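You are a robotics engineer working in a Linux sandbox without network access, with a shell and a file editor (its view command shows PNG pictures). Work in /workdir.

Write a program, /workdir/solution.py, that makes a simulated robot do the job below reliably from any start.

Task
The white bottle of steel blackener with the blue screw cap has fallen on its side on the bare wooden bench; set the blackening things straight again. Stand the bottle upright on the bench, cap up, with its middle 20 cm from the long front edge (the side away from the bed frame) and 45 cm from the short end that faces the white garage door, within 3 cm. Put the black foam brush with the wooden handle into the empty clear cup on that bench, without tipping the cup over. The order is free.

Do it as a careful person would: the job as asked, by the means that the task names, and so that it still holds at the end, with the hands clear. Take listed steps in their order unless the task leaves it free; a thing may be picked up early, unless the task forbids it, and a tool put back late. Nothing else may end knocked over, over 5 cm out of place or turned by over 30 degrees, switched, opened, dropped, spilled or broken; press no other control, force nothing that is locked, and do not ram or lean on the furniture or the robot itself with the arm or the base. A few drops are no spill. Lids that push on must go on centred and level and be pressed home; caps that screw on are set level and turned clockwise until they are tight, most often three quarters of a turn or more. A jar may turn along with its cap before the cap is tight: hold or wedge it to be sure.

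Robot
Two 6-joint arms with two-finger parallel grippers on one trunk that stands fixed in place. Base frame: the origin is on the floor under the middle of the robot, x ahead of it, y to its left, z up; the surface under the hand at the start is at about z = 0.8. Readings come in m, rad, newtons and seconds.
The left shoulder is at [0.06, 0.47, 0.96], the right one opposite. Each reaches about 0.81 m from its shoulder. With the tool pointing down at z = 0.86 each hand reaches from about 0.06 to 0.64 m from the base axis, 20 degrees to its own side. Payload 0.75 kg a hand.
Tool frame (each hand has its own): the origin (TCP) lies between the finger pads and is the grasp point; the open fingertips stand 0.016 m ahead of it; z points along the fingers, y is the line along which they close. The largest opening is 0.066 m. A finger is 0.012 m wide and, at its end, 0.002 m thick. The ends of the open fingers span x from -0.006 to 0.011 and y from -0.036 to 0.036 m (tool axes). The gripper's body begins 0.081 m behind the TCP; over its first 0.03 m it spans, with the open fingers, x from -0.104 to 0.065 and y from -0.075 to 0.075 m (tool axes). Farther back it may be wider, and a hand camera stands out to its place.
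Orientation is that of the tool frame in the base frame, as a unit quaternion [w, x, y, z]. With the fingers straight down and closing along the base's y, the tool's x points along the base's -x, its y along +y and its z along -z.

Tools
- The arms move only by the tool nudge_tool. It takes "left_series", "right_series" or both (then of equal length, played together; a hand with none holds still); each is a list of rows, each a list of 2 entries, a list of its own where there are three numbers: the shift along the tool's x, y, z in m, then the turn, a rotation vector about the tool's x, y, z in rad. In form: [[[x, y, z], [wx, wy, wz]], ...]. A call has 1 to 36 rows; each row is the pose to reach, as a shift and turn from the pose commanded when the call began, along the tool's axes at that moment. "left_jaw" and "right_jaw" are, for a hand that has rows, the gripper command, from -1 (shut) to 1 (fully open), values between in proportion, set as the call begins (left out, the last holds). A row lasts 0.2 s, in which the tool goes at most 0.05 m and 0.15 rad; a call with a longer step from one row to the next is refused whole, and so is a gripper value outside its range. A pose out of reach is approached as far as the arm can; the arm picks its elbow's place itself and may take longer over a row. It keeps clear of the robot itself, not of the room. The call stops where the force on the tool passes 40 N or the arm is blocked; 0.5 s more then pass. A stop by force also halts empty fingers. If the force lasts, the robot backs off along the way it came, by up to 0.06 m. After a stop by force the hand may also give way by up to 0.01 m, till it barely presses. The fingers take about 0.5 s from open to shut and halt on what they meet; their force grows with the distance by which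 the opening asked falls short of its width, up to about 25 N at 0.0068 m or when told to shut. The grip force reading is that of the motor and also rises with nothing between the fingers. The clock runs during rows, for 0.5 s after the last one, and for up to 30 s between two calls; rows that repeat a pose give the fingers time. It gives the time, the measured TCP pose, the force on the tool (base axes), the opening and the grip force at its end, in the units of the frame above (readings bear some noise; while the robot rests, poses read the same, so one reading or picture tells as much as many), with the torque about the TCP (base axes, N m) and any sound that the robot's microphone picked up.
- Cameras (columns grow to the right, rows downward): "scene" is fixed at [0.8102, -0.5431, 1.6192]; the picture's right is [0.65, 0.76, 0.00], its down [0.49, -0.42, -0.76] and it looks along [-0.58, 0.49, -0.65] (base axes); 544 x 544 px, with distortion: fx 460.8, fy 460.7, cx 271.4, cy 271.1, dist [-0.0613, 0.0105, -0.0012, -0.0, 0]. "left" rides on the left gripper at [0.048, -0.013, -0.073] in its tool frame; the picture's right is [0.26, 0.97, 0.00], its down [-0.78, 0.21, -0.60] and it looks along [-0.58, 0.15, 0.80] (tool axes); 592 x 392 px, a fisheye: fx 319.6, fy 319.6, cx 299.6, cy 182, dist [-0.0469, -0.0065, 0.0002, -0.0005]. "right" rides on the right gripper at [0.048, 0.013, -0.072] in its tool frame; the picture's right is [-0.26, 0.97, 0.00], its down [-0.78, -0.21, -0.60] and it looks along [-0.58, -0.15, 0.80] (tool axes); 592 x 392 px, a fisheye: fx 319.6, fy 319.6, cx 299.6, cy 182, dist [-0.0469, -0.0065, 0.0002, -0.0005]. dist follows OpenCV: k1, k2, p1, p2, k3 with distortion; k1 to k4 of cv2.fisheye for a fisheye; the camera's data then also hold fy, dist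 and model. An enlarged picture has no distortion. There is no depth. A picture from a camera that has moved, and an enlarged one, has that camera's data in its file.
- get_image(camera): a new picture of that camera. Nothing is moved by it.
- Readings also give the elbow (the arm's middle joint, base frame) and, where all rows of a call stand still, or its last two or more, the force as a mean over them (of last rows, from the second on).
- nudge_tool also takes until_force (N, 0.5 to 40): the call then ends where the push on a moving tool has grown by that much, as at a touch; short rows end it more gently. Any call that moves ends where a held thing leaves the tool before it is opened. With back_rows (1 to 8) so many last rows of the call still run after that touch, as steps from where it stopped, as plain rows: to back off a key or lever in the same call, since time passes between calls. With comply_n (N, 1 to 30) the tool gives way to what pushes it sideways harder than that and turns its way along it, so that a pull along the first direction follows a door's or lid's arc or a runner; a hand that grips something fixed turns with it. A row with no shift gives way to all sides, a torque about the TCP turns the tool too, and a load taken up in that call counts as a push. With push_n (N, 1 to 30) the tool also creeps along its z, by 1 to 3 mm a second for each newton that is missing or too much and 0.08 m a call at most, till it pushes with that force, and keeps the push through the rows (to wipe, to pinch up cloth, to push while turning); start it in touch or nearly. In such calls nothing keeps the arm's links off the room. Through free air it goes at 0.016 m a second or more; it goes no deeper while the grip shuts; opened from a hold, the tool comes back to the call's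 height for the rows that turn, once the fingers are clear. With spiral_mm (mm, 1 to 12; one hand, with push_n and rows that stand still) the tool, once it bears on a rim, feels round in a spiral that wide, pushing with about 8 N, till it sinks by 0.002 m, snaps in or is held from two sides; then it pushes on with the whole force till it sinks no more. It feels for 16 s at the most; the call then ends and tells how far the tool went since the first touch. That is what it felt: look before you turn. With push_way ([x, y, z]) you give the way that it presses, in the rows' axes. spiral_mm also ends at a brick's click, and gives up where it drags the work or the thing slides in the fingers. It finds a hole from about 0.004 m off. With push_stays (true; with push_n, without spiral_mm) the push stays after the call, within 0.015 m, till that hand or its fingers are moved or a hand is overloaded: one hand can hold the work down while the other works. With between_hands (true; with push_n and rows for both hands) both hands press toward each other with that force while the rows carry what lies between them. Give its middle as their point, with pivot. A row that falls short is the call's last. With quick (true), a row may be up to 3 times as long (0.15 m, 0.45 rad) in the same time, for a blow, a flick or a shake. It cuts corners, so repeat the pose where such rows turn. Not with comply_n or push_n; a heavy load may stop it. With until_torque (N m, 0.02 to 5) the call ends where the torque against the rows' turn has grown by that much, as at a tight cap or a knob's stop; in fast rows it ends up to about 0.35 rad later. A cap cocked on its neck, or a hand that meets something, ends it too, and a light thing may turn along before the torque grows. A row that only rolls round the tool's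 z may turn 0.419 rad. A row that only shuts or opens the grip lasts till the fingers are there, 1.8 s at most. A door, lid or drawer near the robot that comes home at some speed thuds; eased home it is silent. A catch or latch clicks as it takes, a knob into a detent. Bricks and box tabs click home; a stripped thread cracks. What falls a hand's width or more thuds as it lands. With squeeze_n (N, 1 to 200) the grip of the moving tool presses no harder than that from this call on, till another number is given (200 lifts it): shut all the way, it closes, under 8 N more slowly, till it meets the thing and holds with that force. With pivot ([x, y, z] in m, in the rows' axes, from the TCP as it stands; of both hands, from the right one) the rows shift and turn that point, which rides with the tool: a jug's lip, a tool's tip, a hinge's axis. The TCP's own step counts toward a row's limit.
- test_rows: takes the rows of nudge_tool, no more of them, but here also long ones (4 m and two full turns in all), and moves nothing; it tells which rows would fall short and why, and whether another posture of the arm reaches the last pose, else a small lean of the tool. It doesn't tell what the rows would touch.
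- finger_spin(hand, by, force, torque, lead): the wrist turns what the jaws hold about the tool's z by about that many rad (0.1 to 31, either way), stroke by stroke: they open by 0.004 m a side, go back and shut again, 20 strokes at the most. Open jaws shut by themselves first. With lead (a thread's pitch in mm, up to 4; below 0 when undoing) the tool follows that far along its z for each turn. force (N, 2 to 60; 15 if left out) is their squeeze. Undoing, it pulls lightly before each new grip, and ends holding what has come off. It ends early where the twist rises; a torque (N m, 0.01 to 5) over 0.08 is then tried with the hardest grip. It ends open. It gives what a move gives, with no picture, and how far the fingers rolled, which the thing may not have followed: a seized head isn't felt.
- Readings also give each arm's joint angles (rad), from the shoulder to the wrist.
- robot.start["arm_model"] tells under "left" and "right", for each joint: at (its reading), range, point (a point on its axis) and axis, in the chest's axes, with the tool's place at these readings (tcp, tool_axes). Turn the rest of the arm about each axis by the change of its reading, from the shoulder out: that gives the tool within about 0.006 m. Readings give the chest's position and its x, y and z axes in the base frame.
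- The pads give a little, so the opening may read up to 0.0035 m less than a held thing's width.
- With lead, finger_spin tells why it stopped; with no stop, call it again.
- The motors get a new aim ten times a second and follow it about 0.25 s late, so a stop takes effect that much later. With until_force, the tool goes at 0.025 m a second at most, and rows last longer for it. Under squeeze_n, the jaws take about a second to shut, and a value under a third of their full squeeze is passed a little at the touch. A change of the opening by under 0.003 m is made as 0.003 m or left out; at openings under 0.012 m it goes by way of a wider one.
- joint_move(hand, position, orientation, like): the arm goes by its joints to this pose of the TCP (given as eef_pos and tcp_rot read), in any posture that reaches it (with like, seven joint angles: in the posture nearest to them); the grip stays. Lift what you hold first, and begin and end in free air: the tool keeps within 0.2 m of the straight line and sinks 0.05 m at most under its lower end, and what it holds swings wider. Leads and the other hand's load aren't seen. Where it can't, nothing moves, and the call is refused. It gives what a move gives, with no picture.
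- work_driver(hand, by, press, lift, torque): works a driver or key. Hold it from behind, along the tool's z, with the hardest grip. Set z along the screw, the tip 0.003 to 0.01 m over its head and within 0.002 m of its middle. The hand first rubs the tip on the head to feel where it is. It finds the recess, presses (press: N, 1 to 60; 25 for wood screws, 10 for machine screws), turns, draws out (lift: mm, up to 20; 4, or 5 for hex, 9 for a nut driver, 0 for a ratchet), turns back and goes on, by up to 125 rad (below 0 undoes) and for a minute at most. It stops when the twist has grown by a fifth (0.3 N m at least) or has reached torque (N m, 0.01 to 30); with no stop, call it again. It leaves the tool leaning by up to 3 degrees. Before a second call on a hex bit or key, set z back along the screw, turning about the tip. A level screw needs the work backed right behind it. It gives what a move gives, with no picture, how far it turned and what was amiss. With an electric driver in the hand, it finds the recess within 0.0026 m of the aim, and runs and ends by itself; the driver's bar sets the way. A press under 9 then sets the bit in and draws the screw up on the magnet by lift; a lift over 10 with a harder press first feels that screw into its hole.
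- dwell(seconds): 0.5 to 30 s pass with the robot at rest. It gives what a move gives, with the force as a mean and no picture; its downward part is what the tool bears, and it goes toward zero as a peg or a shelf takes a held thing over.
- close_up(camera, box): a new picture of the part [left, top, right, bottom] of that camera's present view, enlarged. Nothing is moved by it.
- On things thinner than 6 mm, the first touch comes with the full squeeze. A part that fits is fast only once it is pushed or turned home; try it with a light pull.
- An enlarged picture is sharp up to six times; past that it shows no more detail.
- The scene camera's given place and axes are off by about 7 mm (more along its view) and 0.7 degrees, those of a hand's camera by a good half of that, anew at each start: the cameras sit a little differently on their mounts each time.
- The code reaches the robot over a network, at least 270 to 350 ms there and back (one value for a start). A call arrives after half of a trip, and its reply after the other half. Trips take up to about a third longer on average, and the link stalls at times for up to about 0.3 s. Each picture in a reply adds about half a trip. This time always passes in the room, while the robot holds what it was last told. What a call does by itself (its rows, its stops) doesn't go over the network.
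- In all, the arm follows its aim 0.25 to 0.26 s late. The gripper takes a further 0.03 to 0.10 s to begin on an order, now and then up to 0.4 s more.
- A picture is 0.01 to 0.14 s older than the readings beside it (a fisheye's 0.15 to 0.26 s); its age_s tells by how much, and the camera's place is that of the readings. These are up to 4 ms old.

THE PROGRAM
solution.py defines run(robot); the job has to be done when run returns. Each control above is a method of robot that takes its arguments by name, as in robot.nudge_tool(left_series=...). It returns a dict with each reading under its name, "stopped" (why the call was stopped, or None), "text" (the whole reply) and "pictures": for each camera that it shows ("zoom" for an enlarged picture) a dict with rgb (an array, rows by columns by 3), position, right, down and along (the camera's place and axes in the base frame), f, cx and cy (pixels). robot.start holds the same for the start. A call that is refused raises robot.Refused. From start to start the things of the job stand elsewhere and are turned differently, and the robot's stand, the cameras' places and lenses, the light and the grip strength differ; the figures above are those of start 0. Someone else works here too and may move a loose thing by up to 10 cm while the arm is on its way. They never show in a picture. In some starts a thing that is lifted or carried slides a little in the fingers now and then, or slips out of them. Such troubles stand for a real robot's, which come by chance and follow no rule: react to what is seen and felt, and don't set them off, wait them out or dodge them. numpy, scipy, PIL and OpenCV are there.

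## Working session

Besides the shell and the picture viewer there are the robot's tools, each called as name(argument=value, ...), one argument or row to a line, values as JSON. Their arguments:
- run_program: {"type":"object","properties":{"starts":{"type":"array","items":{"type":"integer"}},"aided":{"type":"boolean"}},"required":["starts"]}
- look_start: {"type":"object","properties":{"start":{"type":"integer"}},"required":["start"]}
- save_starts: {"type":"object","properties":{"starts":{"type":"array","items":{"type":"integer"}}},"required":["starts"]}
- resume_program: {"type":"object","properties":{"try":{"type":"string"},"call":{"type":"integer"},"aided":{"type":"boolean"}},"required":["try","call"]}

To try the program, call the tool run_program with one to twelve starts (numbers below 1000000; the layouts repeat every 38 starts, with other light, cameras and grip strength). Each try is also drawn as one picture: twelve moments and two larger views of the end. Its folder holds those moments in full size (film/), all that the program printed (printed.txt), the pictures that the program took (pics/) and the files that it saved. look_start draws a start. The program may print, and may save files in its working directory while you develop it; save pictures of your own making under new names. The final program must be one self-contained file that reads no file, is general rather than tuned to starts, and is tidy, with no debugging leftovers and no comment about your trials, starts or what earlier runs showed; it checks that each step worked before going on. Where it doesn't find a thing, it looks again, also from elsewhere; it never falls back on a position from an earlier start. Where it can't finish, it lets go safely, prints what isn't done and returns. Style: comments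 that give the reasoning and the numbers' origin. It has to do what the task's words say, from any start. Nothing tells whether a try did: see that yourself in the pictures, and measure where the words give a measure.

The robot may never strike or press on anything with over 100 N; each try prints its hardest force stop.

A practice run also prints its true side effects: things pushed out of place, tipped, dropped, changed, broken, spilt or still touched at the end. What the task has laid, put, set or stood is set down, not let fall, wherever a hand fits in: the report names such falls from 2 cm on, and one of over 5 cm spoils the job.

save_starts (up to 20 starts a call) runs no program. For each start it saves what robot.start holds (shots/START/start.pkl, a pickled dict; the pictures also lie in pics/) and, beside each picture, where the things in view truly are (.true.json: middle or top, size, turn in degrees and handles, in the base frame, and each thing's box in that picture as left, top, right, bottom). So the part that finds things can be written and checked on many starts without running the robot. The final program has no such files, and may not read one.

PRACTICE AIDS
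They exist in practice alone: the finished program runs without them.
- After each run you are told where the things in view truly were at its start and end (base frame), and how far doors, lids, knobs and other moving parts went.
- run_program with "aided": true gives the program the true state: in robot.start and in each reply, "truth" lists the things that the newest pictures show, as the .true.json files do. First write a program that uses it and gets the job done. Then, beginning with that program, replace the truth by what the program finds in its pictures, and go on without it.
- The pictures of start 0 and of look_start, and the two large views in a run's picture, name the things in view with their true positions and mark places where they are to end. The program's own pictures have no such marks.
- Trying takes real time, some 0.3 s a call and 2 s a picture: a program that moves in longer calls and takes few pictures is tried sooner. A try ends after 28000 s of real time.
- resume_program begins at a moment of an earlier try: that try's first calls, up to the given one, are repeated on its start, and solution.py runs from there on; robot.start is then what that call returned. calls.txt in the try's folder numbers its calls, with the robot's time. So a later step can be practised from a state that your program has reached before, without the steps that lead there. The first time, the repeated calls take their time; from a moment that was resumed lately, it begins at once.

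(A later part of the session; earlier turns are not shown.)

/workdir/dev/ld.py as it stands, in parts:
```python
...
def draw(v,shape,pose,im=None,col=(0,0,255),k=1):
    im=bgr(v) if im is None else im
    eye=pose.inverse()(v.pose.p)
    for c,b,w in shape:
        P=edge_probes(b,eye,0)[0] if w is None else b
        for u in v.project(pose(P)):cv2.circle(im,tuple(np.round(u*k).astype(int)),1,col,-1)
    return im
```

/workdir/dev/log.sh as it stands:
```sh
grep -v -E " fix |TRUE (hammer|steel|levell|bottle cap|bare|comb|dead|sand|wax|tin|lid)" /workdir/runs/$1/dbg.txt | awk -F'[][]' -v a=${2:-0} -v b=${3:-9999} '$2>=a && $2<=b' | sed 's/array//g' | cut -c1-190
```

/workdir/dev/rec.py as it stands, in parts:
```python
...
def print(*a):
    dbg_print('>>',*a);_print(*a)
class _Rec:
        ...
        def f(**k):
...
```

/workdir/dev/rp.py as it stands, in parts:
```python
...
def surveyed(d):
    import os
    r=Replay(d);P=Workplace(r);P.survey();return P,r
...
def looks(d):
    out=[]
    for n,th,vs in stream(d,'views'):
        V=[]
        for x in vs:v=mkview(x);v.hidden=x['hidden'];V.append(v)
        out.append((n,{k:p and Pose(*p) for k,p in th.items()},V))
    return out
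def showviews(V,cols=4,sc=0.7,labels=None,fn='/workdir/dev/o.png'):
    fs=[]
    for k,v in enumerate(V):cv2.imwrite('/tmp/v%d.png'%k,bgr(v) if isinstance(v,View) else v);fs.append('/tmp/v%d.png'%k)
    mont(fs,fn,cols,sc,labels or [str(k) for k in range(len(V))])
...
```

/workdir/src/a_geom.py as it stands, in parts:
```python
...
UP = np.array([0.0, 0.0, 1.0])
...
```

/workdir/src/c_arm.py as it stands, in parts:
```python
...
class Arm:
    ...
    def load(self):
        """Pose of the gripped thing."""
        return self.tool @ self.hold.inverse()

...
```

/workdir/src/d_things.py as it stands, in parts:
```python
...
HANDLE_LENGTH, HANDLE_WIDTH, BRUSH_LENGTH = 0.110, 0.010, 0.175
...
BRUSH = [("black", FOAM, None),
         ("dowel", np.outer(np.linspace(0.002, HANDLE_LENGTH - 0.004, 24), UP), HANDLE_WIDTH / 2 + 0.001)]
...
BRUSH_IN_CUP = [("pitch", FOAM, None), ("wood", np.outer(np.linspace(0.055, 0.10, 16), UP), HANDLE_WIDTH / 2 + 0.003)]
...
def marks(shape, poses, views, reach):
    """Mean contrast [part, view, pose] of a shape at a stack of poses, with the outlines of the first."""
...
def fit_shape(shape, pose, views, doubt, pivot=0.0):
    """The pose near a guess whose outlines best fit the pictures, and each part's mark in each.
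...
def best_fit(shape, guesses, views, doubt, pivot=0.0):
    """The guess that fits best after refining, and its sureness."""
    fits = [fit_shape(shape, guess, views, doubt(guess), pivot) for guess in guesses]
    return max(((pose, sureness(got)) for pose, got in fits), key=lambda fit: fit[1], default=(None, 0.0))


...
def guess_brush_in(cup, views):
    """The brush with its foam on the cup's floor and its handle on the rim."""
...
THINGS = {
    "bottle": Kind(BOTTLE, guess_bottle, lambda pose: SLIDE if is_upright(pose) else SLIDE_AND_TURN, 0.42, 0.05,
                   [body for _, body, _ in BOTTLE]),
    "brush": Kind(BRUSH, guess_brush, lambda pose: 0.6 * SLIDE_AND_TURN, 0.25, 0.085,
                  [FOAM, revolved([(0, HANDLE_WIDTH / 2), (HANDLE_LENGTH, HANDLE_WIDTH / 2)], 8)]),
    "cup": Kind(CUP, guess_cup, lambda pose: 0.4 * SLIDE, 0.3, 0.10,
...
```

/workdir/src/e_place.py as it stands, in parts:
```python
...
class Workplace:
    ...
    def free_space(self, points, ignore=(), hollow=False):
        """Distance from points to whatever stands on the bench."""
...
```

```bash
cd /workdir && df -h /workdir | tail -1; cat > /tmp/b.py <<'E'
import pickle,numpy as np
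np.set_printoptions(precision=2,suppress=True,linewidth=200)
R=sum([pickle.load(open('/tmp/rival%s.pkl'%a,'rb')) for a in('015','016','017')],[])
print(len(R))
for r in R:
    old=r['fits'][-1]
    good=[f for f in r['fits'] if f[0]<0.012];bad=[f for f in r['fits'][:-1] if f[0]>=0.012]
    g=max(good,key=lambda f:f[2].clip(0).prod()) if good else None
    b=max(bad,key=lambda f:f[2].min()) if bad else None
    flag=r['moved']>0.012 or g is None or g[2].min()<0.4 or (b and b[2].min()>0.2)
    if flag:print(r['d'][5:],r['n'],'nv',r['nv'],'mv%.3f'%r['moved'],'old',old[2],'%.2f'%old[3],'| true',g and g[2],'| false',b and (b[2],round(b[0],3)),'| along',[(round(a[1],3),a[2]) for a in r['along']])
E
python /tmp/b.py | sed 's/array//g; s/np.float64//g'
```

```text
/dev/vda        252G  8.3G   73G  11% /
280
015_start13 106 nv 2 mv0.006 old [0.7  0.31] 0.77 | true [0.7  0.32] | false (([0.09, 0.22]), (0.077)) | along [((0.033), ([0.2 , 0.23])), ((0.041), ([0.04, 0.39]))]
015_start13 109 nv 2 mv0.008 old [0.36 0.35] 0.61 | true [0.36 0.35] | false (([0.33, 0.1 ]), (0.867)) | along [((0.03), ([0.08, 0.2 ])), ((0.041), ([0.04, 0.38]))]
015_start13 113 nv 2 mv0.008 old [0.26 0.59] 0.59 | true [0.26 0.59] | false (([0.04, 0.2 ]), (0.074)) | along [((0.031), ([0.01, 0.46])), ((0.041), ([0.03, 0.44]))]
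015_start13 116 nv 2 mv0.008 old [0.36 0.32] 0.60 | true [0.36 0.32] | false (([0.2, 0.1]), (0.195)) | along [((0.048), ([0.01, 0.28])), ((0.041), ([0.04, 0.36]))]
015_start13 119 nv 2 mv0.009 old [0.33 0.15] 0.55 | true [0.33 0.15] | false (([0.04, 0.18]), (0.068)) | along [((0.053), ([0.02, 0.14])), ((0.043), ([0.04, 0.18]))]
015_start13 122 nv 2 mv0.009 old [0.35 0.15] 0.58 | true [0.35 0.15] | false (([0.13, 0.15]), (0.099)) | along [((0.04), ([0.05, 0.13])), ((0.048), ([0.06, 0.  ]))]
015_start13 148 nv 2 mv0.008 old [0.32 0.57] 0.96 | true [0.33 0.57] | false (([0.09, 0.09]), (0.121)) | along [((0.03), ([0.05, 0.47])), ((0.025), ([0.28, 0.4 ]))]
015_start13 151 nv 2 mv0.008 old [0.23 0.5 ] 0.83 | true [0.24 0.5 ] | false (([0.12, 0.07]), (0.111)) | along [((0.039), ([0.02, 0.29])), ((0.026), ([0.22, 0.42]))]
015_start13 154 nv 2 mv0.008 old [0.34 0.35] 0.58 | true [0.34 0.35] | false (([0.09, 0.05]), (0.121)) | along [((0.034), ([0.04, 0.23])), ((0.031), ([0.15, 0.4 ]))]
015_start13 157 nv 2 mv0.009 old [0.32 0.32] 0.53 | true [0.32 0.32] | false (([0.22, 0.06]), (0.052)) | along [((0.033), ([0.08, 0.22])), ((0.033), ([0.09, 0.4 ]))]
015_start16 82 nv 2 mv0.006 old [0.68 0.77] 1.00 | true [0.68 0.77] | false (([0.21, 0.2 ]), (0.129)) | along [((0.029), ([0.24, 0.51])), ((0.033), ([0.13, 0.59]))]
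015_start16 100 nv 3 mv0.016 old [0.88 0.95] 0.96 | true [0.88 0.95] | false (([0.12, 0.36]), (0.147)) | along [((0.029), ([0.38, 0.81])), ((0.028), ([0.18, 0.62]))]
015_start16 137 nv 2 mv0.006 old [0.28 0.76] 0.96 | true [0.28 0.76] | false (([0.06, 0.45]), (0.129)) | along [((0.032), ([0.08, 0.6 ])), ((0.035), ([0.18, 0.45]))]
015_start16 166 nv 3 mv0.033 old [0.37 0.47] 0.77 | true [0.73 0.95] | false (([0.19, 0.24]), (0.559)) | along [((0.046), ([0.12, 0.19])), ((0.039), ([0.47, 0.64]))]
015_start17 96 nv 2 mv0.002 old [0.38 0.77] 0.92 | true [0.38 0.77] | false (([0.1 , 0.16]), (0.266)) | along [((0.024), ([0.21, 0.63])), ((0.037), ([0.07, 0.57]))]
015_start17 99 nv 2 mv0.002 old [0.39 0.65] 0.75 | true [0.4  0.65] | false (([0.11, 0.12]), (0.041)) | along [((0.02), ([0.18, 0.66])), ((0.034), ([0.07, 0.5 ]))]
015_start17 102 nv 2 mv0.002 old [0.36 0.55] 0.56 | true [0.36 0.55] | false (([0.14, 0.1 ]), (0.035)) | along [((0.046), ([0.19, 0.42])), ((0.033), ([0.05, 0.45]))]
015_start17 129 nv 2 mv0.001 old [0.39 0.53] 0.88 | true [0.39 0.55] | false (([0.18, 0.05]), (0.111)) | along [((0.031), ([0.04, 0.42])), ((0.027), ([0.08, 0.4 ]))]
015_start17 132 nv 2 mv0.001 old [0.27 0.5 ] 0.83 | true [0.27 0.5 ] | false (([0.12, 0.06]), (0.108)) | along [((0.025), ([-0.01,  0.41])), ((0.035), ([0.09, 0.3 ]))]
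015_start17 135 nv 2 mv0.002 old [0.36 0.1 ] 0.44 | true [0.36 0.12] | false (([0.26, 0.15]), (0.135)) | along [((0.045), ([0.03, 0.07])), ((0.029), ([0.14, 0.13]))]
015_start17 138 nv 2 mv0.002 old [0.35 0.  ] 0.37 | true [0.35 0.  ] | false (([0.25, 0.19]), (0.131)) | along [((0.031), ([0.16, 0.  ])), ((0.032), ([0.19, 0.  ]))]
015_start18 86 nv 2 mv0.004 old [0.35 0.51] 0.62 | true [0.35 0.51] | false (([0.18, 0.22]), (0.055)) | along [((0.031), ([0.13, 0.49])), ((0.039), ([0.11, 0.35]))]
015_start18 105 nv 2 mv0.005 old [0.75 0.9 ] 0.94 | true [0.75 0.9 ] | false (([0.57, 0.25]), (0.316)) | along [((0.023), ([0.26, 0.64])), ((0.03), ([0.21, 0.65]))]
015_start18 108 nv 2 mv0.005 old [0.7  0.38] 0.78 | true [0.7  0.38] | false (([0.37, 0.02]), (0.073)) | along [((0.035), ([0.22, 0.33])), ((0.02), ([0.44, 0.25]))]
015_start18 121 nv 2 mv0.005 old [0.55 0.37] 0.69 | true [0.55 0.37] | false (([0.19, 0.14]), (0.015)) | along [((0.03), ([0.27, 0.28])), ((0.032), ([0.27, 0.28]))]
015_start18 134 nv 4 mv0.024 old [0.59 0.48] 0.79 | true [0.98 0.84] | false (([0.84, 0.03]), (0.1)) | along [((0.052), ([0.05, 0.43])), ((0.026), ([0.62, 0.51]))]
015_start18 138 nv 2 mv0.006 old [0.74 0.89] 0.90 | true [0.74 0.89] | false (([0.27, 0.47]), (0.363)) | along [((0.031), ([0.15, 0.65])), ((0.028), ([0.18, 0.69]))]
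015_start18 141 nv 2 mv0.005 old [0.67 0.33] 0.74 | true [0.67 0.33] | false (([0.29, 0.13]), (0.075)) | along [((0.03), ([0.2 , 0.27])), ((0.022), ([0.46, 0.24]))]
015_start18 145 nv 2 mv0.005 old [0.58 0.32] 0.70 | true [0.58 0.32] | false (([ 0.22, -0.03]), (0.092)) | along [((0.042), ([0.22, 0.18])), ((0.022), ([0.32, 0.18]))]
015_start18 154 nv 2 mv0.005 old [0.58 0.3 ] 0.72 | true [0.58 0.3 ] | false (([ 0.49, -0.01]), (0.101)) | along [((0.01), ([0.48, 0.29])), ((0.035), ([0.28, 0.07]))]
015_start18 165 nv 3 mv0.324 old [0.22 0.02] 0.27 | true None | false (([0.17, 0.14]), (0.481)) | along [((0.058), ([0.13, 0.  ])), ((0.064), ([ 0.32, -0.  ]))]
015_start18 170 nv 3 mv0.324 old [0. 0.] 0.00 | true None | false (([0.45, 0.11]), (0.857)) | along [((0.05), ([0., 0.])), ((0.046), ([0.07, 0.  ]))]
015_start18 175 nv 3 mv0.324 old [0.02 0.06] 0.10 | true None | false (([0.15, 0.23]), (0.611)) | along [((0.048), ([-0.01,  0.05])), ((0.055), ([0.05, 0.05]))]
015_start18 180 nv 3 mv0.324 old [0.19 0.  ] 0.19 | true None | false (([0.33, 0.08]), (1.054)) | along [((0.05), ([-0.01,  0.  ])), ((0.044), ([0.11, 0.  ]))]
015_start18 186 nv 4 mv0.324 old [0. 0.] 0.00 | true None | false (([0.24, 0.12]), (1.551)) | along [((0.05), ([0., 0.])), ((0.05), ([0., 0.]))]
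015_start18 191 nv 3 mv0.324 old [0.06 0.  ] 0.06 | true None | false (([0.39, 0.76]), (0.387)) | along [((0.046), ([0.06, 0.  ])), ((0.052), ([-0.01,  0.04]))]
015_start18 195 nv 3 mv0.387 old [0.28 0.7 ] 0.72 | true None | false (([0.31, 0.66]), (0.385)) | along [((0.03), ([-0.02,  0.65])), ((0.018), ([0.26, 0.47]))]
015_start18 206 nv 2 mv0.384 old [0.   0.01] 0.01 | true None | false (([0.33, 0.16]), (1.624)) | along [((0.05), ([0., 0.])), ((0.051), ([0.  , 0.01]))]
015_start18 211 nv 3 mv0.384 old [0. 0.] 0.00 | true None | false (([0.18, 0.09]), (0.566)) | along [((0.05), ([0., 0.])), ((0.057), ([ 0.02, -0.  ]))]
015_start18 217 nv 3 mv0.384 old [-0. -0.] -0.00 | true None | false (([0.16, 0.2 ]), (0.593)) | along [((0.05), ([-0.01, -0.  ])), ((0.05), ([-0., -0.]))]
015_start18 222 nv 3 mv0.384 old [0. 0.] 0.00 | true None | false (([0.08, 0.09]), (1.186)) | along [((0.05), ([0., 0.])), ((0.05), ([0., 0.]))]
015_start18 227 nv 3 mv0.384 old [0. 0.] 0.00 | true None | false (([0.12, 0.05]), (1.225)) | along [((0.05), ([0., 0.])), ((0.05), ([0., 0.]))]
015_start18 233 nv 4 mv0.384 old [0. 0.] 0.00 | true None | false (([0.35, 0.14]), (0.502)) | along [((0.05), ([0., 0.])), ((0.05), ([0., 0.]))]
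015_start18 238 nv 3 mv0.384 old [0. 0.] 0.00 | true None | false (([0.13, 0.04]), (0.999)) | along [((0.05), ([0., 0.])), ((0.05), ([0., 0.]))]
015_start18 243 nv 3 mv0.384 old [0. 0.] 0.00 | true None | false (([0.14, 0.1 ]), (0.991)) | along [((0.05), ([0., 0.])), ((0.05), ([0., 0.]))]
015_start7 80 nv 2 mv0.011 old [0.88 0.2 ] 0.95 | true [0.88 0.2 ] | false (([0.36, 0.01]), (0.058)) | along [((0.035), ([0.24, 0.07])), ((0.023), ([0.3 , 0.12]))]
015_start7 84 nv 2 mv0.011 old [0.68 0.1 ] 0.73 | true [0.68 0.1 ] | false (([0.35, 0.01]), (0.025)) | along [((0.041), ([0.1 , 0.02])), ((0.038), ([0.11, 0.15]))]
015_start7 87 nv 2 mv0.011 old [0.63 0.12] 0.66 | true [0.63 0.12] | false (([ 0.53, -0.04]), (0.099)) | along [((0.054), ([0.04, 0.04])), ((0.034), ([0.12, 0.12]))]
015_start7 90 nv 2 mv0.011 old [0.52 0.14] 0.61 | true [0.52 0.14] | false (([0.2 , 0.01]), (0.054)) | along [((0.046), ([0.06, 0.19])), ((0.036), ([0.11, 0.08]))]
015_start7 93 nv 2 mv0.011 old [0.49 0.09] 0.55 | true [0.49 0.09] | false (([0.17, 0.03]), (0.033)) | along [((0.048), ([0.08, 0.06])), ((0.039), ([0.1, 0.1]))]
015_start7 108 nv 4 mv0.013 old [0.99 0.94] 1.00 | true [0.99 0.94] | false (([0.99, 0.02]), (0.1)) | along [((0.032), ([0.27, 0.69])), ((0.021), ([0.39, 0.78]))]
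015_start7 128 nv 2 mv0.012 old [0.76 0.32] 1.00 | true [0.76 0.32] | false (([0.23, 0.05]), (0.06)) | along [((0.034), ([0.19, 0.12])), ((0.034), ([0.28, 0.32]))]
016_start18 109 nv 2 mv0.081 old [0.02 0.08] 0.10 | true [0.55 0.57] | false (([0.33, 0.04]), (0.1)) | along [((0.066), ([0.05, 0.22])), ((0.061), ([0.01, 0.04]))]
016_start20 74 nv 2 mv0.007 old [0.74 0.48] 0.82 | true [0.75 0.48] | false (([0.38, 0.45]), (0.157)) | along [((0.03), ([0.2 , 0.42])), ((0.032), ([0.17, 0.3 ]))]
016_start20 84 nv 2 mv0.074 old [0.01 0.33] 0.42 | true [0.37 0.41] | false None | along [((0.066), ([0.39, 0.4 ])), ((0.06), ([0.03, 0.02]))]
016_start20 92 nv 3 mv0.008 old [0.83 0.21] 0.94 | true [0.82 0.34] | false (([0.24, 0.15]), (0.046)) | along [((0.028), ([0.27, 0.26])), ((0.022), ([0.3 , 0.23]))]
016_start20 99 nv 2 mv0.008 old [0.1 0.7] 0.92 | true [0.11 0.7 ] | false (([0.02, 0.61]), (0.022)) | along [((0.034), ([0.07, 0.52])), ((0.013), ([-0.01,  0.59]))]
016_start20 103 nv 2 mv0.008 old [0.06 0.63] 0.87 | true [0.07 0.67] | false (([ 0.41, -0.05]), (0.063)) | along [((0.03), ([0.  , 0.48])), ((0.029), ([0.1 , 0.43]))]
016_start20 106 nv 2 mv0.008 old [0.2  0.28] 0.45 | true [0.2  0.28] | false (([0.09, 0.19]), (0.053)) | along [((0.041), ([0.02, 0.14])), ((0.05), ([-0.  ,  0.12]))]
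016_start20 109 nv 2 mv0.008 old [0.18 0.08] 0.26 | true [0.18 0.08] | false (([0.21, 0.19]), (0.013)) | along [((0.05), ([0.11, 0.36])), ((0.033), ([0.  , 0.17]))]
016_start20 112 nv 2 mv0.008 old [0.23 0.16] 0.32 | true [0.23 0.16] | false (([0.1 , 0.17]), (0.052)) | along [((0.049), ([0.1, 0.1])), ((0.051), ([0.05, 0.  ]))]
016_start20 130 nv 2 mv0.008 old [0.76 0.88] 0.96 | true [0.76 0.88] | false (([0.3 , 0.29]), (0.134)) | along [((0.038), ([0.2 , 0.66])), ((0.026), ([0.19, 0.64]))]
016_start20 137 nv 2 mv0.008 old [0.57 0.19] 0.94 | true [0.57 0.19] | false (([0.35, 0.03]), (0.066)) | along [((0.033), ([0.19, 0.07])), ((0.021), ([0.35, 0.17]))]
016_start20 143 nv 2 mv0.008 old [0.69 0.14] 0.94 | true [0.69 0.14] | false (([0.38, 0.03]), (0.062)) | along [((0.046), ([0.04, 0.05])), ((0.033), ([0.32, 0.17]))]
016_start20 146 nv 2 mv0.008 old [0.65 0.14] 0.94 | true [0.65 0.14] | false (([0.39, 0.04]), (0.063)) | along [((0.044), ([0.02, 0.05])), ((0.039), ([0.24, 0.17]))]
016_start22 76 nv 2 mv0.008 old [0.63 0.86] 0.88 | true None | false (([0.62, 0.86]), (0.012)) | along [((0.035), ([0.14, 0.62])), ((0.025), ([0.13, 0.66]))]
016_start22 79 nv 2 mv0.054 old [0.08 0.54] 0.55 | true [0.77 0.87] | false (([0.1 , 0.65]), (0.098)) | along [((0.035), ([0.  , 0.24])), ((0.056), ([0.77, 0.86]))]
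016_start22 86 nv 2 mv0.007 old [0.66 0.29] 0.78 | true [0.66 0.3 ] | false (([0.58, 0.15]), (0.015)) | along [((0.028), ([0.25, 0.27])), ((0.024), ([0.32, 0.16]))]
016_start22 90 nv 2 mv0.007 old [0.59 0.3 ] 0.77 | true [0.59 0.32] | false (([ 0.38, -0.01]), (0.088)) | along [((0.043), ([0.19, 0.4 ])), ((0.022), ([0.26, 0.14]))]
016_start22 93 nv 2 mv0.007 old [0.63 0.2 ] 0.86 | true [0.63 0.2 ] | false (([0.13, 0.13]), (0.06)) | along [((0.041), ([0.17, 0.15])), ((0.02), ([0.36, 0.09]))]
016_start22 96 nv 2 mv0.007 old [0.57 0.28] 0.73 | true [0.57 0.31] | false (([0.2 , 0.22]), (0.106)) | along [((0.033), ([0.21, 0.26])), ((0.022), ([0.36, 0.15]))]
016_start22 99 nv 2 mv0.007 old [0.63 0.23] 0.80 | true [0.64 0.24] | false (([0.57, 0.17]), (0.015)) | along [((0.046), ([0.14, 0.19])), ((0.026), ([0.33, 0.05]))]
016_start24 71 nv 2 mv0.002 old [0.73 0.92] 0.92 | true [0.74 0.92] | false (([0.41, 0.27]), (0.449)) | along [((0.027), ([0.27, 0.74])), ((0.029), ([0.2 , 0.67]))]
017_start23 69 nv 3 mv0.003 old [0.57 0.64] 0.87 | true [0.57 0.64] | false (([0.31, 0.3 ]), (0.022)) | along [((0.032), ([0.16, 0.48])), ((0.029), ([0.11, 0.46]))]
017_start23 73 nv 2 mv0.003 old [0.39 0.57] 0.96 | true [0.39 0.57] | false (([0.29, 0.21]), (0.534)) | along [((0.035), ([0.07, 0.43])), ((0.029), ([0.12, 0.42]))]
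017_start23 76 nv 2 mv0.003 old [0.35 0.71] 0.83 | true [0.35 0.71] | false (([0.18, 0.34]), (0.022)) | along [((0.034), ([0.01, 0.65])), ((0.029), ([0.07, 0.55]))]
017_start23 80 nv 2 mv0.003 old [0.24 0.6 ] 0.95 | true [0.35 0.51] | false (([0.17, 0.44]), (0.022)) | along [((0.035), ([0.01, 0.48])), ((0.028), ([0.04, 0.47]))]
017_start23 83 nv 2 mv0.002 old [0.24 0.56] 0.91 | true [0.24 0.56] | false (([0.26, 0.07]), (0.099)) | along [((0.035), ([0.01, 0.38])), ((0.032), ([0.03, 0.35]))]
017_start23 86 nv 2 mv0.002 old [0.35 0.29] 0.58 | true [0.35 0.31] | false (([0.27, 0.07]), (0.099)) | along [((0.04), ([-0.  ,  0.26])), ((0.028), ([0.06, 0.36]))]
017_start23 89 nv 2 mv0.004 old [0.35 0.36] 0.60 | true [0.35 0.36] | false (([0.27, 0.06]), (0.099)) | along [((0.035), ([0.01, 0.21])), ((0.033), ([0.06, 0.38]))]
017_start25 74 nv 2 mv0.003 old [0.77 0.75] 0.81 | true [0.79 0.76] | false (([0.38, 0.39]), (0.367)) | along [((0.026), ([0.26, 0.72])), ((0.037), ([0.17, 0.49]))]
017_start26 73 nv 2 mv0.002 old [0.16 0.67] 0.96 | true [0.16 0.7 ] | false (([0.37, 0.35]), (0.515)) | along [((0.034), ([0.09, 0.51])), ((0.031), ([0.04, 0.42]))]
017_start26 75 nv 1 mv0.515 old [0.   0.07] 0.07 | true None | false (([0.1 , 0.25]), (0.483)) | along [((0.052), ([0. , 0.1])), ((0.049), ([0.  , 0.02]))]
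017_start26 78 nv 2 mv0.515 old [0.   0.03] 0.03 | true [0.72 0.96] | false (([0.29, 0.38]), (0.422)) | along [((0.051), ([0.  , 0.03])), ((0.05), ([0.  , 0.01]))]
017_start26 82 nv 2 mv0.003 old [0.19 0.8 ] 1.00 | true [0.19 0.8 ] | false (([0.29, 0.38]), (0.513)) | along [((0.039), ([0.09, 0.59])), ((0.031), ([0.16, 0.52]))]
017_start26 84 nv 1 mv0.513 old [0.   0.07] 0.07 | true None | false (([0.11, 0.25]), (0.482)) | along [((0.048), ([0.  , 0.08])), ((0.049), ([0.  , 0.02]))]
017_start26 87 nv 2 mv0.513 old [0.   0.07] 0.07 | true [0.43 0.69] | false (([0.39, 0.16]), (0.459)) | along [((0.048), ([0.  , 0.09])), ((0.048), ([0., 0.]))]
017_start26 91 nv 2 mv0.003 old [0.11 0.83] 1.00 | true [0.11 0.83] | false (([0.41, 0.2 ]), (0.496)) | along [((0.041), ([0.1 , 0.62])), ((0.037), ([0.15, 0.5 ]))]
017_start26 94 nv 2 mv0.085 old [0.06 0.14] 0.24 | true [0.38 0.45] | false (([0.13, 0.25]), (0.111)) | along [((0.062), ([0.18, 0.39])), ((0.059), ([0.07, 0.  ]))]
017_start26 97 nv 2 mv0.004 old [0.32 0.57] 0.92 | true [0.32 0.57] | false (([0.03, 0.47]), (0.101)) | along [((0.035), ([0.11, 0.43])), ((0.034), ([0.09, 0.45]))]
017_start26 101 nv 2 mv0.005 old [0.17 0.63] 0.92 | true [0.17 0.63] | false (([0.23, 0.06]), (0.041)) | along [((0.028), ([0.13, 0.5 ])), ((0.022), ([-0.01,  0.45]))]
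017_start26 104 nv 2 mv0.005 old [0.15 0.57] 0.88 | true [0.15 0.57] | false (([0.04, 0.52]), (0.123)) | along [((0.038), ([0.12, 0.42])), ((0.039), ([0.12, 0.4 ]))]
017_start26 107 nv 2 mv0.005 old [0.29 0.47] 0.79 | true [0.29 0.47] | false (([0.05, 0.51]), (0.129)) | along [((0.03), ([0.01, 0.46])), ((0.026), ([0.14, 0.3 ]))]
017_start26 110 nv 2 mv0.006 old [0.26 0.38] 0.62 | true [0.26 0.38] | false (([0.07, 0.52]), (0.13)) | along [((0.039), ([-0.  ,  0.38])), ((0.055), ([0.08, 0.09]))]
017_start27 77 nv 2 mv0.004 old [0.22 0.94] 0.96 | true [0.23 0.94] | false (([0.13, 0.1 ]), (0.149)) | along [((0.029), ([0.15, 0.67])), ((0.032), ([-0.01,  0.65]))]
017_start27 81 nv 2 mv0.088 old [0.07 0.11] 0.16 | true [0.83 0.53] | false (([0.15, 0.4 ]), (0.126)) | along [((0.053), ([0.05, 0.19])), ((0.044), ([0.2 , 0.05]))]
017_start27 91 nv 4 mv0.004 old [0.91 0.94] 0.96 | true [0.92 0.94] | false (([0.46, 0.23]), (0.128)) | along [((0.024), ([0.34, 0.77])), ((0.027), ([0.2 , 0.71]))]
017_start27 98 nv 2 mv0.004 old [0.53 0.94] 0.96 | true [0.53 0.94] | false (([0.34, 0.28]), (0.127)) | along [((0.026), ([0.21, 0.76])), ((0.034), ([-0.02,  0.65]))]
017_start27 102 nv 2 mv0.004 old [0.43 0.92] 0.92 | true [0.47 0.9 ] | false (([0.3, 0.3]), (0.127)) | along [((0.031), ([0.15, 0.71])), ((0.03), ([-0.04,  0.69]))]
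017_start27 105 nv 2 mv0.003 old [0.16 0.96] 0.96 | true [0.16 0.96] | false (([0.29, 0.29]), (0.127)) | along [((0.03), ([0.15, 0.74])), ((0.034), ([0.07, 0.65]))]
017_start27 114 nv 4 mv0.127 old [0.42 0.27] 0.51 | true [0.89 0.98] | false (([0.35, 0.26]), (0.134)) | along [((0.035), ([0.26, 0.42])), ((0.04), ([0.19, 0.19]))]
017_start27 118 nv 2 mv0.004 old [0.97 0.96] 1.00 | true [0.97 0.96] | false (([0.34, 0.29]), (0.128)) | along [((0.03), ([0.29, 0.73])), ((0.033), ([0.26, 0.67]))]
017_start27 121 nv 2 mv0.003 old [0.51 0.94] 0.96 | true [0.51 0.94] | false (([0.32, 0.3 ]), (0.126)) | along [((0.031), ([0.23, 0.7 ])), ((0.035), ([-0.07,  0.65]))]
017_start27 125 nv 2 mv0.003 old [0.5 0.9] 0.92 | true [0.5  0.92] | false (([0.3 , 0.29]), (0.126)) | along [((0.036), ([0.17, 0.67])), ((0.03), ([-0.03,  0.69]))]
017_start27 128 nv 2 mv0.003 old [0.16 0.96] 0.96 | true [0.16 0.96] | false (([0.28, 0.29]), (0.126)) | along [((0.03), ([0.2 , 0.74])), ((0.031), ([0.06, 0.65]))]
017_start27 137 nv 4 mv0.126 old [0.41 0.15] 0.49 | true [0.78 0.98] | false (([0.41, 0.18]), (0.127)) | along [((0.023), ([0.34, 0.17])), ((0.039), ([0.19, 0.2 ]))]
017_start27 148 nv 2 mv0.003 old [0.49 0.9 ] 0.92 | true [0.49 0.9 ] | false (([0.3, 0.3]), (0.126)) | along [((0.026), ([0.13, 0.76])), ((0.035), ([-0.02,  0.65]))]
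017_start27 151 nv 2 mv0.003 old [0.16 0.94] 0.96 | true [0.23 0.92] | false (([0.09, 0.42]), (0.128)) | along [((0.027), ([0.16, 0.78])), ((0.034), ([0.05, 0.62]))]
017_start27 154 nv 2 mv0.003 old [0.13 0.88] 0.92 | true [0.13 0.88] | false (([0.29, 0.31]), (0.126)) | along [((0.031), ([0.15, 0.75])), ((0.03), ([0.04, 0.63]))]
017_start27 163 nv 4 mv0.126 old [0.43 0.2 ] 0.50 | true [0.88 0.98] | false (([0.43, 0.18]), (0.128)) | along [((0.022), ([0.33, 0.16])), ((0.039), ([0.19, 0.2 ]))]
017_start27 182 nv 2 mv0.004 old [0.51 0.94] 0.96 | true [0.52 0.94] | false (([0.34, 0.27]), (0.128)) | along [((0.027), ([0.22, 0.75])), ((0.038), ([-0.01,  0.58]))]
017_start27 186 nv 2 mv0.003 old [0.22 0.98] 1.00 | true [0.22 0.98] | false (([0.29, 0.31]), (0.126)) | along [((0.036), ([0.16, 0.64])), ((0.035), ([0.04, 0.65]))]
017_start27 195 nv 4 mv0.126 old [0.43 0.23] 0.49 | true [0.68 0.98] | false (([0.42, 0.22]), (0.127)) | along [((0.036), ([0.26, 0.4 ])), ((0.038), ([0.2 , 0.21]))]
017_start27 202 nv 2 mv0.003 old [0.54 0.96] 0.96 | true [0.54 0.96] | false (([0.32, 0.28]), (0.127)) | along [((0.03), ([0.22, 0.68])), ((0.035), ([-0.07,  0.65]))]
017_start27 206 nv 2 mv0.004 old [0.42 0.94] 0.96 | true [0.46 0.9 ] | false (([0.34, 0.23]), (0.127)) | along [((0.035), ([0.16, 0.65])), ((0.033), ([0.03, 0.62]))]
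017_start27 209 nv 2 mv0.003 old [0.15 0.96] 0.96 | true [0.15 0.96] | false (([0.29, 0.3 ]), (0.126)) | along [((0.029), ([0.16, 0.73])), ((0.03), ([0.01, 0.69]))]
017_start27 218 nv 4 mv0.126 old [0.42 0.22] 0.50 | true [0.89 0.98] | false (([0.36, 0.28]), (0.142)) | along [((0.022), ([0.35, 0.26])), ((0.039), ([0.19, 0.2 ]))]
017_start27 222 nv 2 mv0.004 old [0.97 0.96] 1.00 | true [0.97 0.96] | false (([0.33, 0.28]), (0.128)) | along [((0.032), ([0.28, 0.71])), ((0.033), ([0.27, 0.69]))]
017_start27 225 nv 2 mv0.004 old [0.44 0.98] 1.00 | true [0.44 0.98] | false (([0.33, 0.31]), (0.126)) | along [((0.03), ([0.21, 0.72])), ((0.034), ([-0.01,  0.67]))]
017_start27 229 nv 2 mv0.004 old [0.24 0.96] 0.96 | true [0.26 0.96] | false (([0.29, 0.31]), (0.126)) | along [((0.028), ([0.15, 0.77])), ((0.031), ([0.05, 0.69]))]
017_start27 238 nv 4 mv0.126 old [0.42 0.2 ] 0.51 | true [0.78 0.98] | false (([0.34, 0.18]), (0.142)) | along [((0.022), ([0.34, 0.18])), ((0.039), ([0.17, 0.21]))]
017_start27 245 nv 2 mv0.003 old [0.48 0.96] 0.96 | true [0.48 0.96] | false (([0.34, 0.29]), (0.127)) | along [((0.034), ([0.21, 0.68])), ((0.036), ([-0.05,  0.65]))]
017_start27 249 nv 2 mv0.003 old [0.42 0.92] 0.93 | true [0.43 0.92] | false (([0.35, 0.25]), (0.127)) | along [((0.035), ([0.18, 0.63])), ((0.038), ([0.08, 0.58]))]
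017_start27 252 nv 2 mv0.003 old [0.14 0.97] 1.00 | true [0.14 0.97] | false (([0.3, 0.3]), (0.126)) | along [((0.029), ([0.16, 0.73])), ((0.03), ([0.03, 0.69]))]
017_start27 261 nv 4 mv0.126 old [0.42 0.18] 0.50 | true [0.71 0.98] | false (([0.42, 0.15]), (0.128)) | along [((0.023), ([0.33, 0.15])), ((0.039), ([0.18, 0.19]))]
017_start27 279 nv 2 mv0.003 old [0.51 0.96] 0.96 | true [0.51 0.96] | false (([0.34, 0.28]), (0.127)) | along [((0.035), ([0.18, 0.68])), ((0.034), ([-0.04,  0.65]))]
017_start27 283 nv 2 mv0.003 old [0.41 0.9 ] 0.92 | true [0.47 0.9 ] | false (([0.34, 0.3 ]), (0.126)) | along [((0.034), ([0.18, 0.64])), ((0.033), ([-0.01,  0.65]))]
017_start27 286 nv 2 mv0.003 old [0.14 0.96] 0.96 | true [0.14 0.96] | false (([0.3 , 0.27]), (0.127)) | along [((0.029), ([0.16, 0.73])), ((0.03), ([0.02, 0.67]))]
017_start27 295 nv 4 mv0.127 old [0.42 0.23] 0.50 | true [0.79 0.96] | false (([0.34, 0.23]), (0.134)) | along [((0.034), ([0.36, 0.26])), ((0.04), ([0.19, 0.21]))]
017_start29 101 nv 3 mv0.007 old [0.99 0.9 ] 1.00 | true [0.99 0.9 ] | false (([0.3 , 0.23]), (0.341)) | along [((0.033), ([0.27, 0.69])), ((0.025), ([0.36, 0.68]))]
```

```bash
cd /workdir && cat > dev/t_rival2.py <<'E'
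exec(open('/workdir/dev/rp.py').read())
import glob,re,sys,io,contextlib
def parts(got):
    best=-np.sort(-got,axis=1)[:,:2]
    return best@((0.6,0.4) if best.shape[1]==2 else (1,))
K=THINGS['brush']
R=pickle.load(open('/tmp/rival%s.pkl'%sys.argv[1],'rb'))
for d in sorted({r['d'] for r in R}):
    want={r['n']:r for r in R if r['d']==d and any(f[0]>=0.03 and f[2].min()>0.17 for f in r['fits'][:-1])}
    if not want:continue
    try:
        with contextlib.redirect_stdout(io.StringIO()):P,_=surveyed(d)
    except AssertionError as e:
        print(d,'no replay',e);continue
    for n,th,V in looks(d):
        if n not in want or (d.endswith('27') and n>130):continue
        for g,f in zip(K.guesses(V),want[n]['fits']):
            if f[0]>=0.03 and f[2].min()>0.17:
                p,got=fit_shape(K.shape,g,V,K.doubt(g),K.middle)
                print(d[5:],n,parts(got),'foam at',p(0.14*UP)[:2],'free %.3f'%P.free_space(p(np.array([[0,0,0.14]])),THINGS)[0],'dist %.2f'%f[0],flush=True)
E
(python dev/t_rival2.py 015; python dev/t_rival2.py 016) > /tmp/r1.txt 2>&1 & python dev/t_rival2.py 017; wait; cat /tmp/r1.txt
```

```text
017_start23 73 [0.292 0.21 ] foam at [ 0.725 -0.326] free 0.018 dist 0.53
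017_start25 74 [0.378 0.394] foam at [ 0.781 -0.282] free -0.003 dist 0.37
017_start26 73 [0.394 0.311] foam at [ 0.593 -0.5  ] free 0.034 dist 0.51
017_start26 73 [0.374 0.351] foam at [ 0.597 -0.501] free 0.038 dist 0.52
017_start26 78 [0.294 0.382] foam at [ 0.621 -0.399] free -0.005 dist 0.42
017_start26 82 [0.285 0.384] foam at [ 0.596 -0.499] free 0.036 dist 0.51
017_start26 82 [0.358 0.259] foam at [ 0.666 -0.353] free 0.019 dist 0.50
017_start26 82 [0.432 0.176] foam at [ 0.673 -0.349] free 0.014 dist 0.50
017_start26 91 [0.406 0.203] foam at [ 0.672 -0.35 ] free 0.016 dist 0.50
017_start27 91 [0.456 0.226] foam at [ 0.49  -0.032] free -0.005 dist 0.13
017_start27 98 [0.338 0.278] foam at [ 0.488 -0.032] free -0.005 dist 0.13
017_start27 102 [0.296 0.296] foam at [ 0.487 -0.032] free -0.005 dist 0.13
017_start27 102 [0.299 0.291] foam at [ 0.487 -0.032] free -0.005 dist 0.13
017_start27 105 [0.295 0.294] foam at [ 0.487 -0.032] free -0.005 dist 0.13
017_start27 114 [0.348 0.258] foam at [ 0.488 -0.042] free -0.005 dist 0.13
017_start27 118 [0.336 0.289] foam at [ 0.488 -0.032] free -0.005 dist 0.13
017_start27 121 [0.315 0.302] foam at [ 0.487 -0.031] free -0.005 dist 0.13
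017_start27 125 [0.301 0.292] foam at [ 0.487 -0.031] free -0.005 dist 0.13
017_start27 128 [0.285 0.288] foam at [ 0.487 -0.031] free -0.005 dist 0.13
017_start29 101 [0.297 0.226] foam at [ 0.698 -0.451] free -0.005 dist 0.34
015_start13 137 [0.439 0.182] foam at [ 0.377 -0.183] free 0.173 dist 0.07
015_start16 82 [0.211 0.201] foam at [ 0.488 -0.018] free -0.005 dist 0.13
015_start16 166 [0.189 0.244] foam at [ 0.647 -0.491] free 0.006 dist 0.56
015_start17 138 [0.253 0.185] foam at [ 0.512 -0.292] free 0.088 dist 0.13
015_start18 86 [0.181 0.225] foam at [ 0.436 -0.127] free 0.123 dist 0.06
015_start18 105 [0.572 0.254] foam at [ 0.728 -0.257] free 0.026 dist 0.32
015_start18 138 [0.269 0.466] foam at [ 0.801 -0.31 ] free 0.011 dist 0.36
015_start18 191 [0.387 0.758] foam at [ 0.774 -0.53 ] free 0.080 dist 0.39
015_start18 195 [0.312 0.658] foam at [ 0.775 -0.535] free 0.083 dist 0.39
015_start18 195 [0.183 0.237] foam at [ 0.758 -0.519] free 0.063 dist 0.35
015_start18 195 [0.208 0.251] foam at [ 0.661 -0.336] free 0.004 dist 0.56
016_start20 74 [0.383 0.453] foam at [ 0.488 -0.108] free 0.031 dist 0.16
016_start20 74 [0.376 0.453] foam at [ 0.488 -0.108] free 0.031 dist 0.16
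016_start20 130 [0.301 0.286] foam at [ 0.488 -0.109] free 0.032 dist 0.13
016_start22 96 [0.199 0.223] foam at [ 0.305 -0.179] free 0.110 dist 0.11
016_start24 71 [0.41  0.273] foam at [0.659 0.112] free -0.005 dist 0.45
```

```bash
cd /workdir && for t in bottle cup; do echo $t; grep -h "\] *$t sure" runs/01[567]_start*/dbg.txt | awk '{print $4}' | sort | awk '{printf "%s ", $1}' | fold -w 200; echo; done; echo incup; grep -h "in the cup sure" runs/01[567]_start*/dbg.txt | awk '{print $NF}' | sort -g | tr '\n' ' '; echo; sh dev/log.sh 015_start9 | grep -B3 -A3 "in the cup sure 0.32"; cat > /tmp/a.py <<'E'
exec(open('/workdir/dev/rp.py').read())
L=looks('runs/015_start18')
for n,th,V in L:
    if n==195:
        b=th['brush'];showviews([draw(v,BRUSH,b) for v in V],3,1.0)
        print(marks(BRUSH,b[None],V,0.003)[...,0])
E
python /tmp/a.py
```

```text
bottle
0.22 0.24 0.24 0.25 0.25 0.28 0.29 0.34 0.35 0.35 0.36 0.36 0.36 0.36 0.36 0.37 0.38 0.39 0.39 0.39 0.39 0.40 0.41 0.42 0.42 0.43 0.45 0.45 0.46 0.46 0.46 0.48 0.48 0.48 0.48 0.49 0.50 0.50 0.50 0.50 
0.50 0.50 0.50 0.51 0.51 0.51 0.51 0.53 0.53 0.53 0.53 0.53 0.53 0.53 0.54 0.54 0.54 0.54 0.55 0.55 0.55 0.55 0.55 0.55 0.55 0.55 0.56 0.57 0.57 0.57 0.57 0.58 0.58 0.58 0.58 0.58 0.58 0.60 0.60 0.60 
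0.60 0.60 0.60 0.60 0.60 0.60 0.60 0.61 0.61 0.61 0.61 0.61 0.61 0.61 0.61 0.61 0.61 0.62 0.62 0.62 0.62 0.62 0.62 0.62 0.62 0.62 0.62 0.62 0.62 0.63 0.63 0.63 0.63 0.63 0.63 0.63 0.63 0.63 0.63 0.64 
0.64 0.64 0.64 0.64 0.64 0.64 0.64 0.64 0.65 0.65 0.65 0.65 0.65 0.65 0.65 0.65 0.65 0.65 0.65 0.66 0.66 0.66 0.66 0.66 0.67 0.67 0.69 0.69 0.69 0.69 0.69 0.69 0.69 0.70 0.70 0.70 0.71 0.71 0.72 0.72 
0.73 0.73 0.74 0.74 0.74 0.75 0.75 0.75 0.75 0.75 0.75 0.75 0.76 0.76 0.76 0.76 0.77 0.77 0.77 0.78 0.78 0.79 0.79 0.80 0.80 0.80 0.80 0.81 0.81 0.81 0.81 0.81 0.81 0.81 0.81 0.82 0.82 0.82 0.82 0.83 
0.83 0.84 0.87 0.94 
cup
0.06 0.06 0.14 0.16 0.19 0.20 0.20 0.21 0.21 0.21 0.23 0.25 0.31 0.41 0.43 0.43 0.44 0.45 0.45 0.49 0.49 0.55 0.55 0.56 0.57 0.57 0.57 0.58 0.59 0.60 0.61 0.66 0.66 0.67 0.67 0.68 0.70 0.71 0.74 0.75 
0.77 0.79 0.79 0.80 0.80 0.82 0.83 0.83 0.83 0.83 0.83 0.83 0.84 0.84 0.85 0.85 0.85 0.85 0.86 0.86 0.87 0.87 0.87 0.87 0.88 0.88 0.89 0.89 0.89 0.89 0.89 0.90 0.90 0.90 0.91 0.91 0.91 0.91 0.92 0.93 
0.93 0.93 0.93 0.93 0.94 0.94 0.95 0.95 0.95 0.96 0.96 0.96 0.96 0.96 0.96 0.96 0.97 0.97 0.97 0.97 0.97 0.97 0.97 0.97 0.97 0.97 0.97 0.97 0.98 0.98 0.98 0.98 0.98 0.98 0.98 0.98 0.99 0.99 0.99 0.99 
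0.99 0.99 1.00 1.00 1.00 1.00 1.00 1.00 1.00 1.00 1.00 1.00 1.00 
incup
-0.00 0.00 0.00 0.00 0.00 0.00 0.00 0.00 0.00 0.00 0.00 0.00 0.00 0.00 0.00 0.00 0.00 0.00 0.00 0.00 0.00 0.00 0.00 0.00 0.00 0.00 0.00 0.01 0.01 0.01 0.01 0.01 0.01 0.01 0.01 0.01 0.02 0.02 0.02 0.03 0.03 0.03 0.03 0.03 0.04 0.04 0.05 0.10 0.10 0.21 0.21 0.28 0.32 0.34 0.42 0.44 0.57 0.57 0.57 0.58 0.58 0.58 0.59 0.59 0.60 0.61 0.61 0.61 0.62 0.62 0.63 0.63 0.64 0.64 0.65 0.65 0.66 0.67 0.69 0.69 0.71 0.78 
[97]    bottle sure 0.63 (([0.501, 0.202, 0.963]), ([ 0.,  0., -1.]))
[97]    bottle off [ 0.001 -0.002  0.163]
[103]    cup sure 0.95 (([ 0.515, -0.212,  0.8  ]), ([0., 0., 1.]))
[103]    in the cup sure 0.32
[109]    bottle sure 0.57 (([0.501, 0.203, 0.963]), ([ 0.,  0., -1.]))
[109]    bottle off [ 0.001 -0.002  0.163]
[115]    cup sure 0.98 (([ 0.514, -0.212,  0.8  ]), ([0., 0., 1.]))
[[0.356 0.2   0.   ]
 [0.74  0.43  0.002]]
```

View /workdir/dev/o.png

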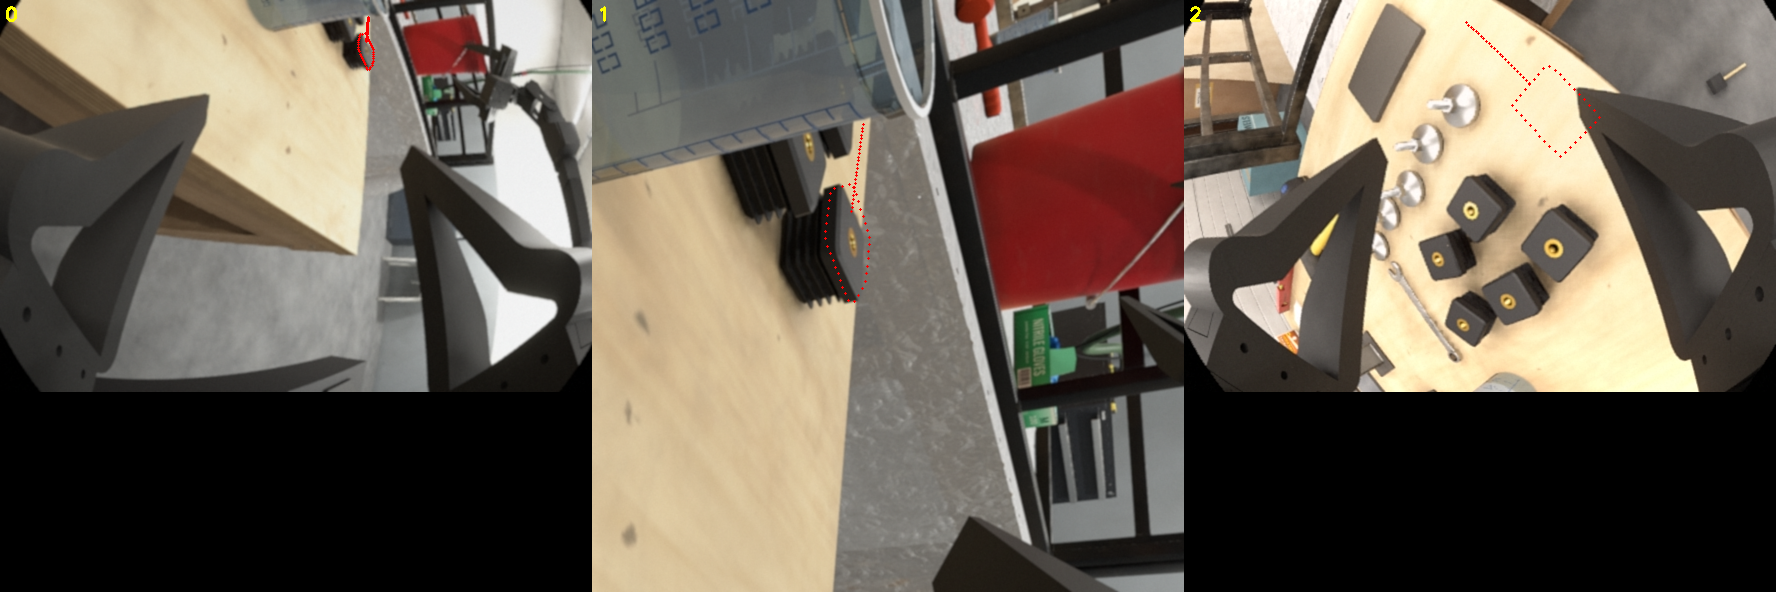

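```bash
cd /workdir && sh dev/log.sh 015_start9 0 130 | grep -E "brush|cup" | head -40; cat > /tmp/a.py <<'E'
exec(open('/workdir/dev/rp.py').read())
L=looks('runs/015_start9')
for n,th,V in L:
    if n==103:
        K=THINGS['cup']
        cup,_=best_fit(K.shape,[th['cup']],V,K.doubt,K.middle)
        pose, sure = best_fit(BRUSH_IN_CUP, guess_brush_in(cup, V), V,lambda guess: np.array([0.003, 0.003, 0.001, 0.03, 0.03, 0.3]), HANDLE_LENGTH)
        print(sure,marks(BRUSH_IN_CUP,pose[None],V,0.003)[...,0])
        showviews([draw(v,BRUSH_IN_CUP,pose) for v in V],3,1.0)
E
python /tmp/a.py
```

```text
[1]       TRUE foam brush [0.372, -0.129, 0.808] 75.0 0
[1]       TRUE mixing cup [0.519, -0.216, 0.862] -84.0 0
[18]    brush sure 0.92 (([ 0.346, -0.211,  0.808]), ([0.25, 0.97, 0.  ]))
[18]    cup sure 0.98 (([ 0.514, -0.213,  0.8  ]), ([0., 0., 1.]))
[103]    cup sure 0.95 (([ 0.515, -0.212,  0.8  ]), ([0., 0., 1.]))
[103]    in the cup sure 0.32
[115]    cup sure 0.98 (([ 0.514, -0.212,  0.8  ]), ([0., 0., 1.]))
[115]    in the cup sure 0.01
[115]    brush sure 0.91 (([ 0.343, -0.21 ,  0.808]), ([0.26, 0.97, 0.  ]))
[115]    plan brush 0.90 right 15.0 True (1, 17) 0.04
[119]    brush sure 0.65 (([ 0.348, -0.211,  0.808]), ([0.25, 0.97, 0.  ]))
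[119]    plan brush 0.30 right 15.0 True (1, 17) 0.04
[122]    brush sure 0.92 (([ 0.343, -0.21 ,  0.808]), ([0.27, 0.96, 0.  ]))
[122]    plan brush 0.30 right 15.0 True (1, 17) 0.04
[126]    brush sure 0.84 (([ 0.343, -0.21 ,  0.808]), ([0.26, 0.97, 0.  ]))
[129]    brush sure 0.64 (([ 0.349, -0.211,  0.808]), ([0.24, 0.97, 0.  ]))
0.32608577609062195 [[-0.004  0.346  0.296  0.001]
 [ 0.547  0.    -0.038 -0.001]]
```

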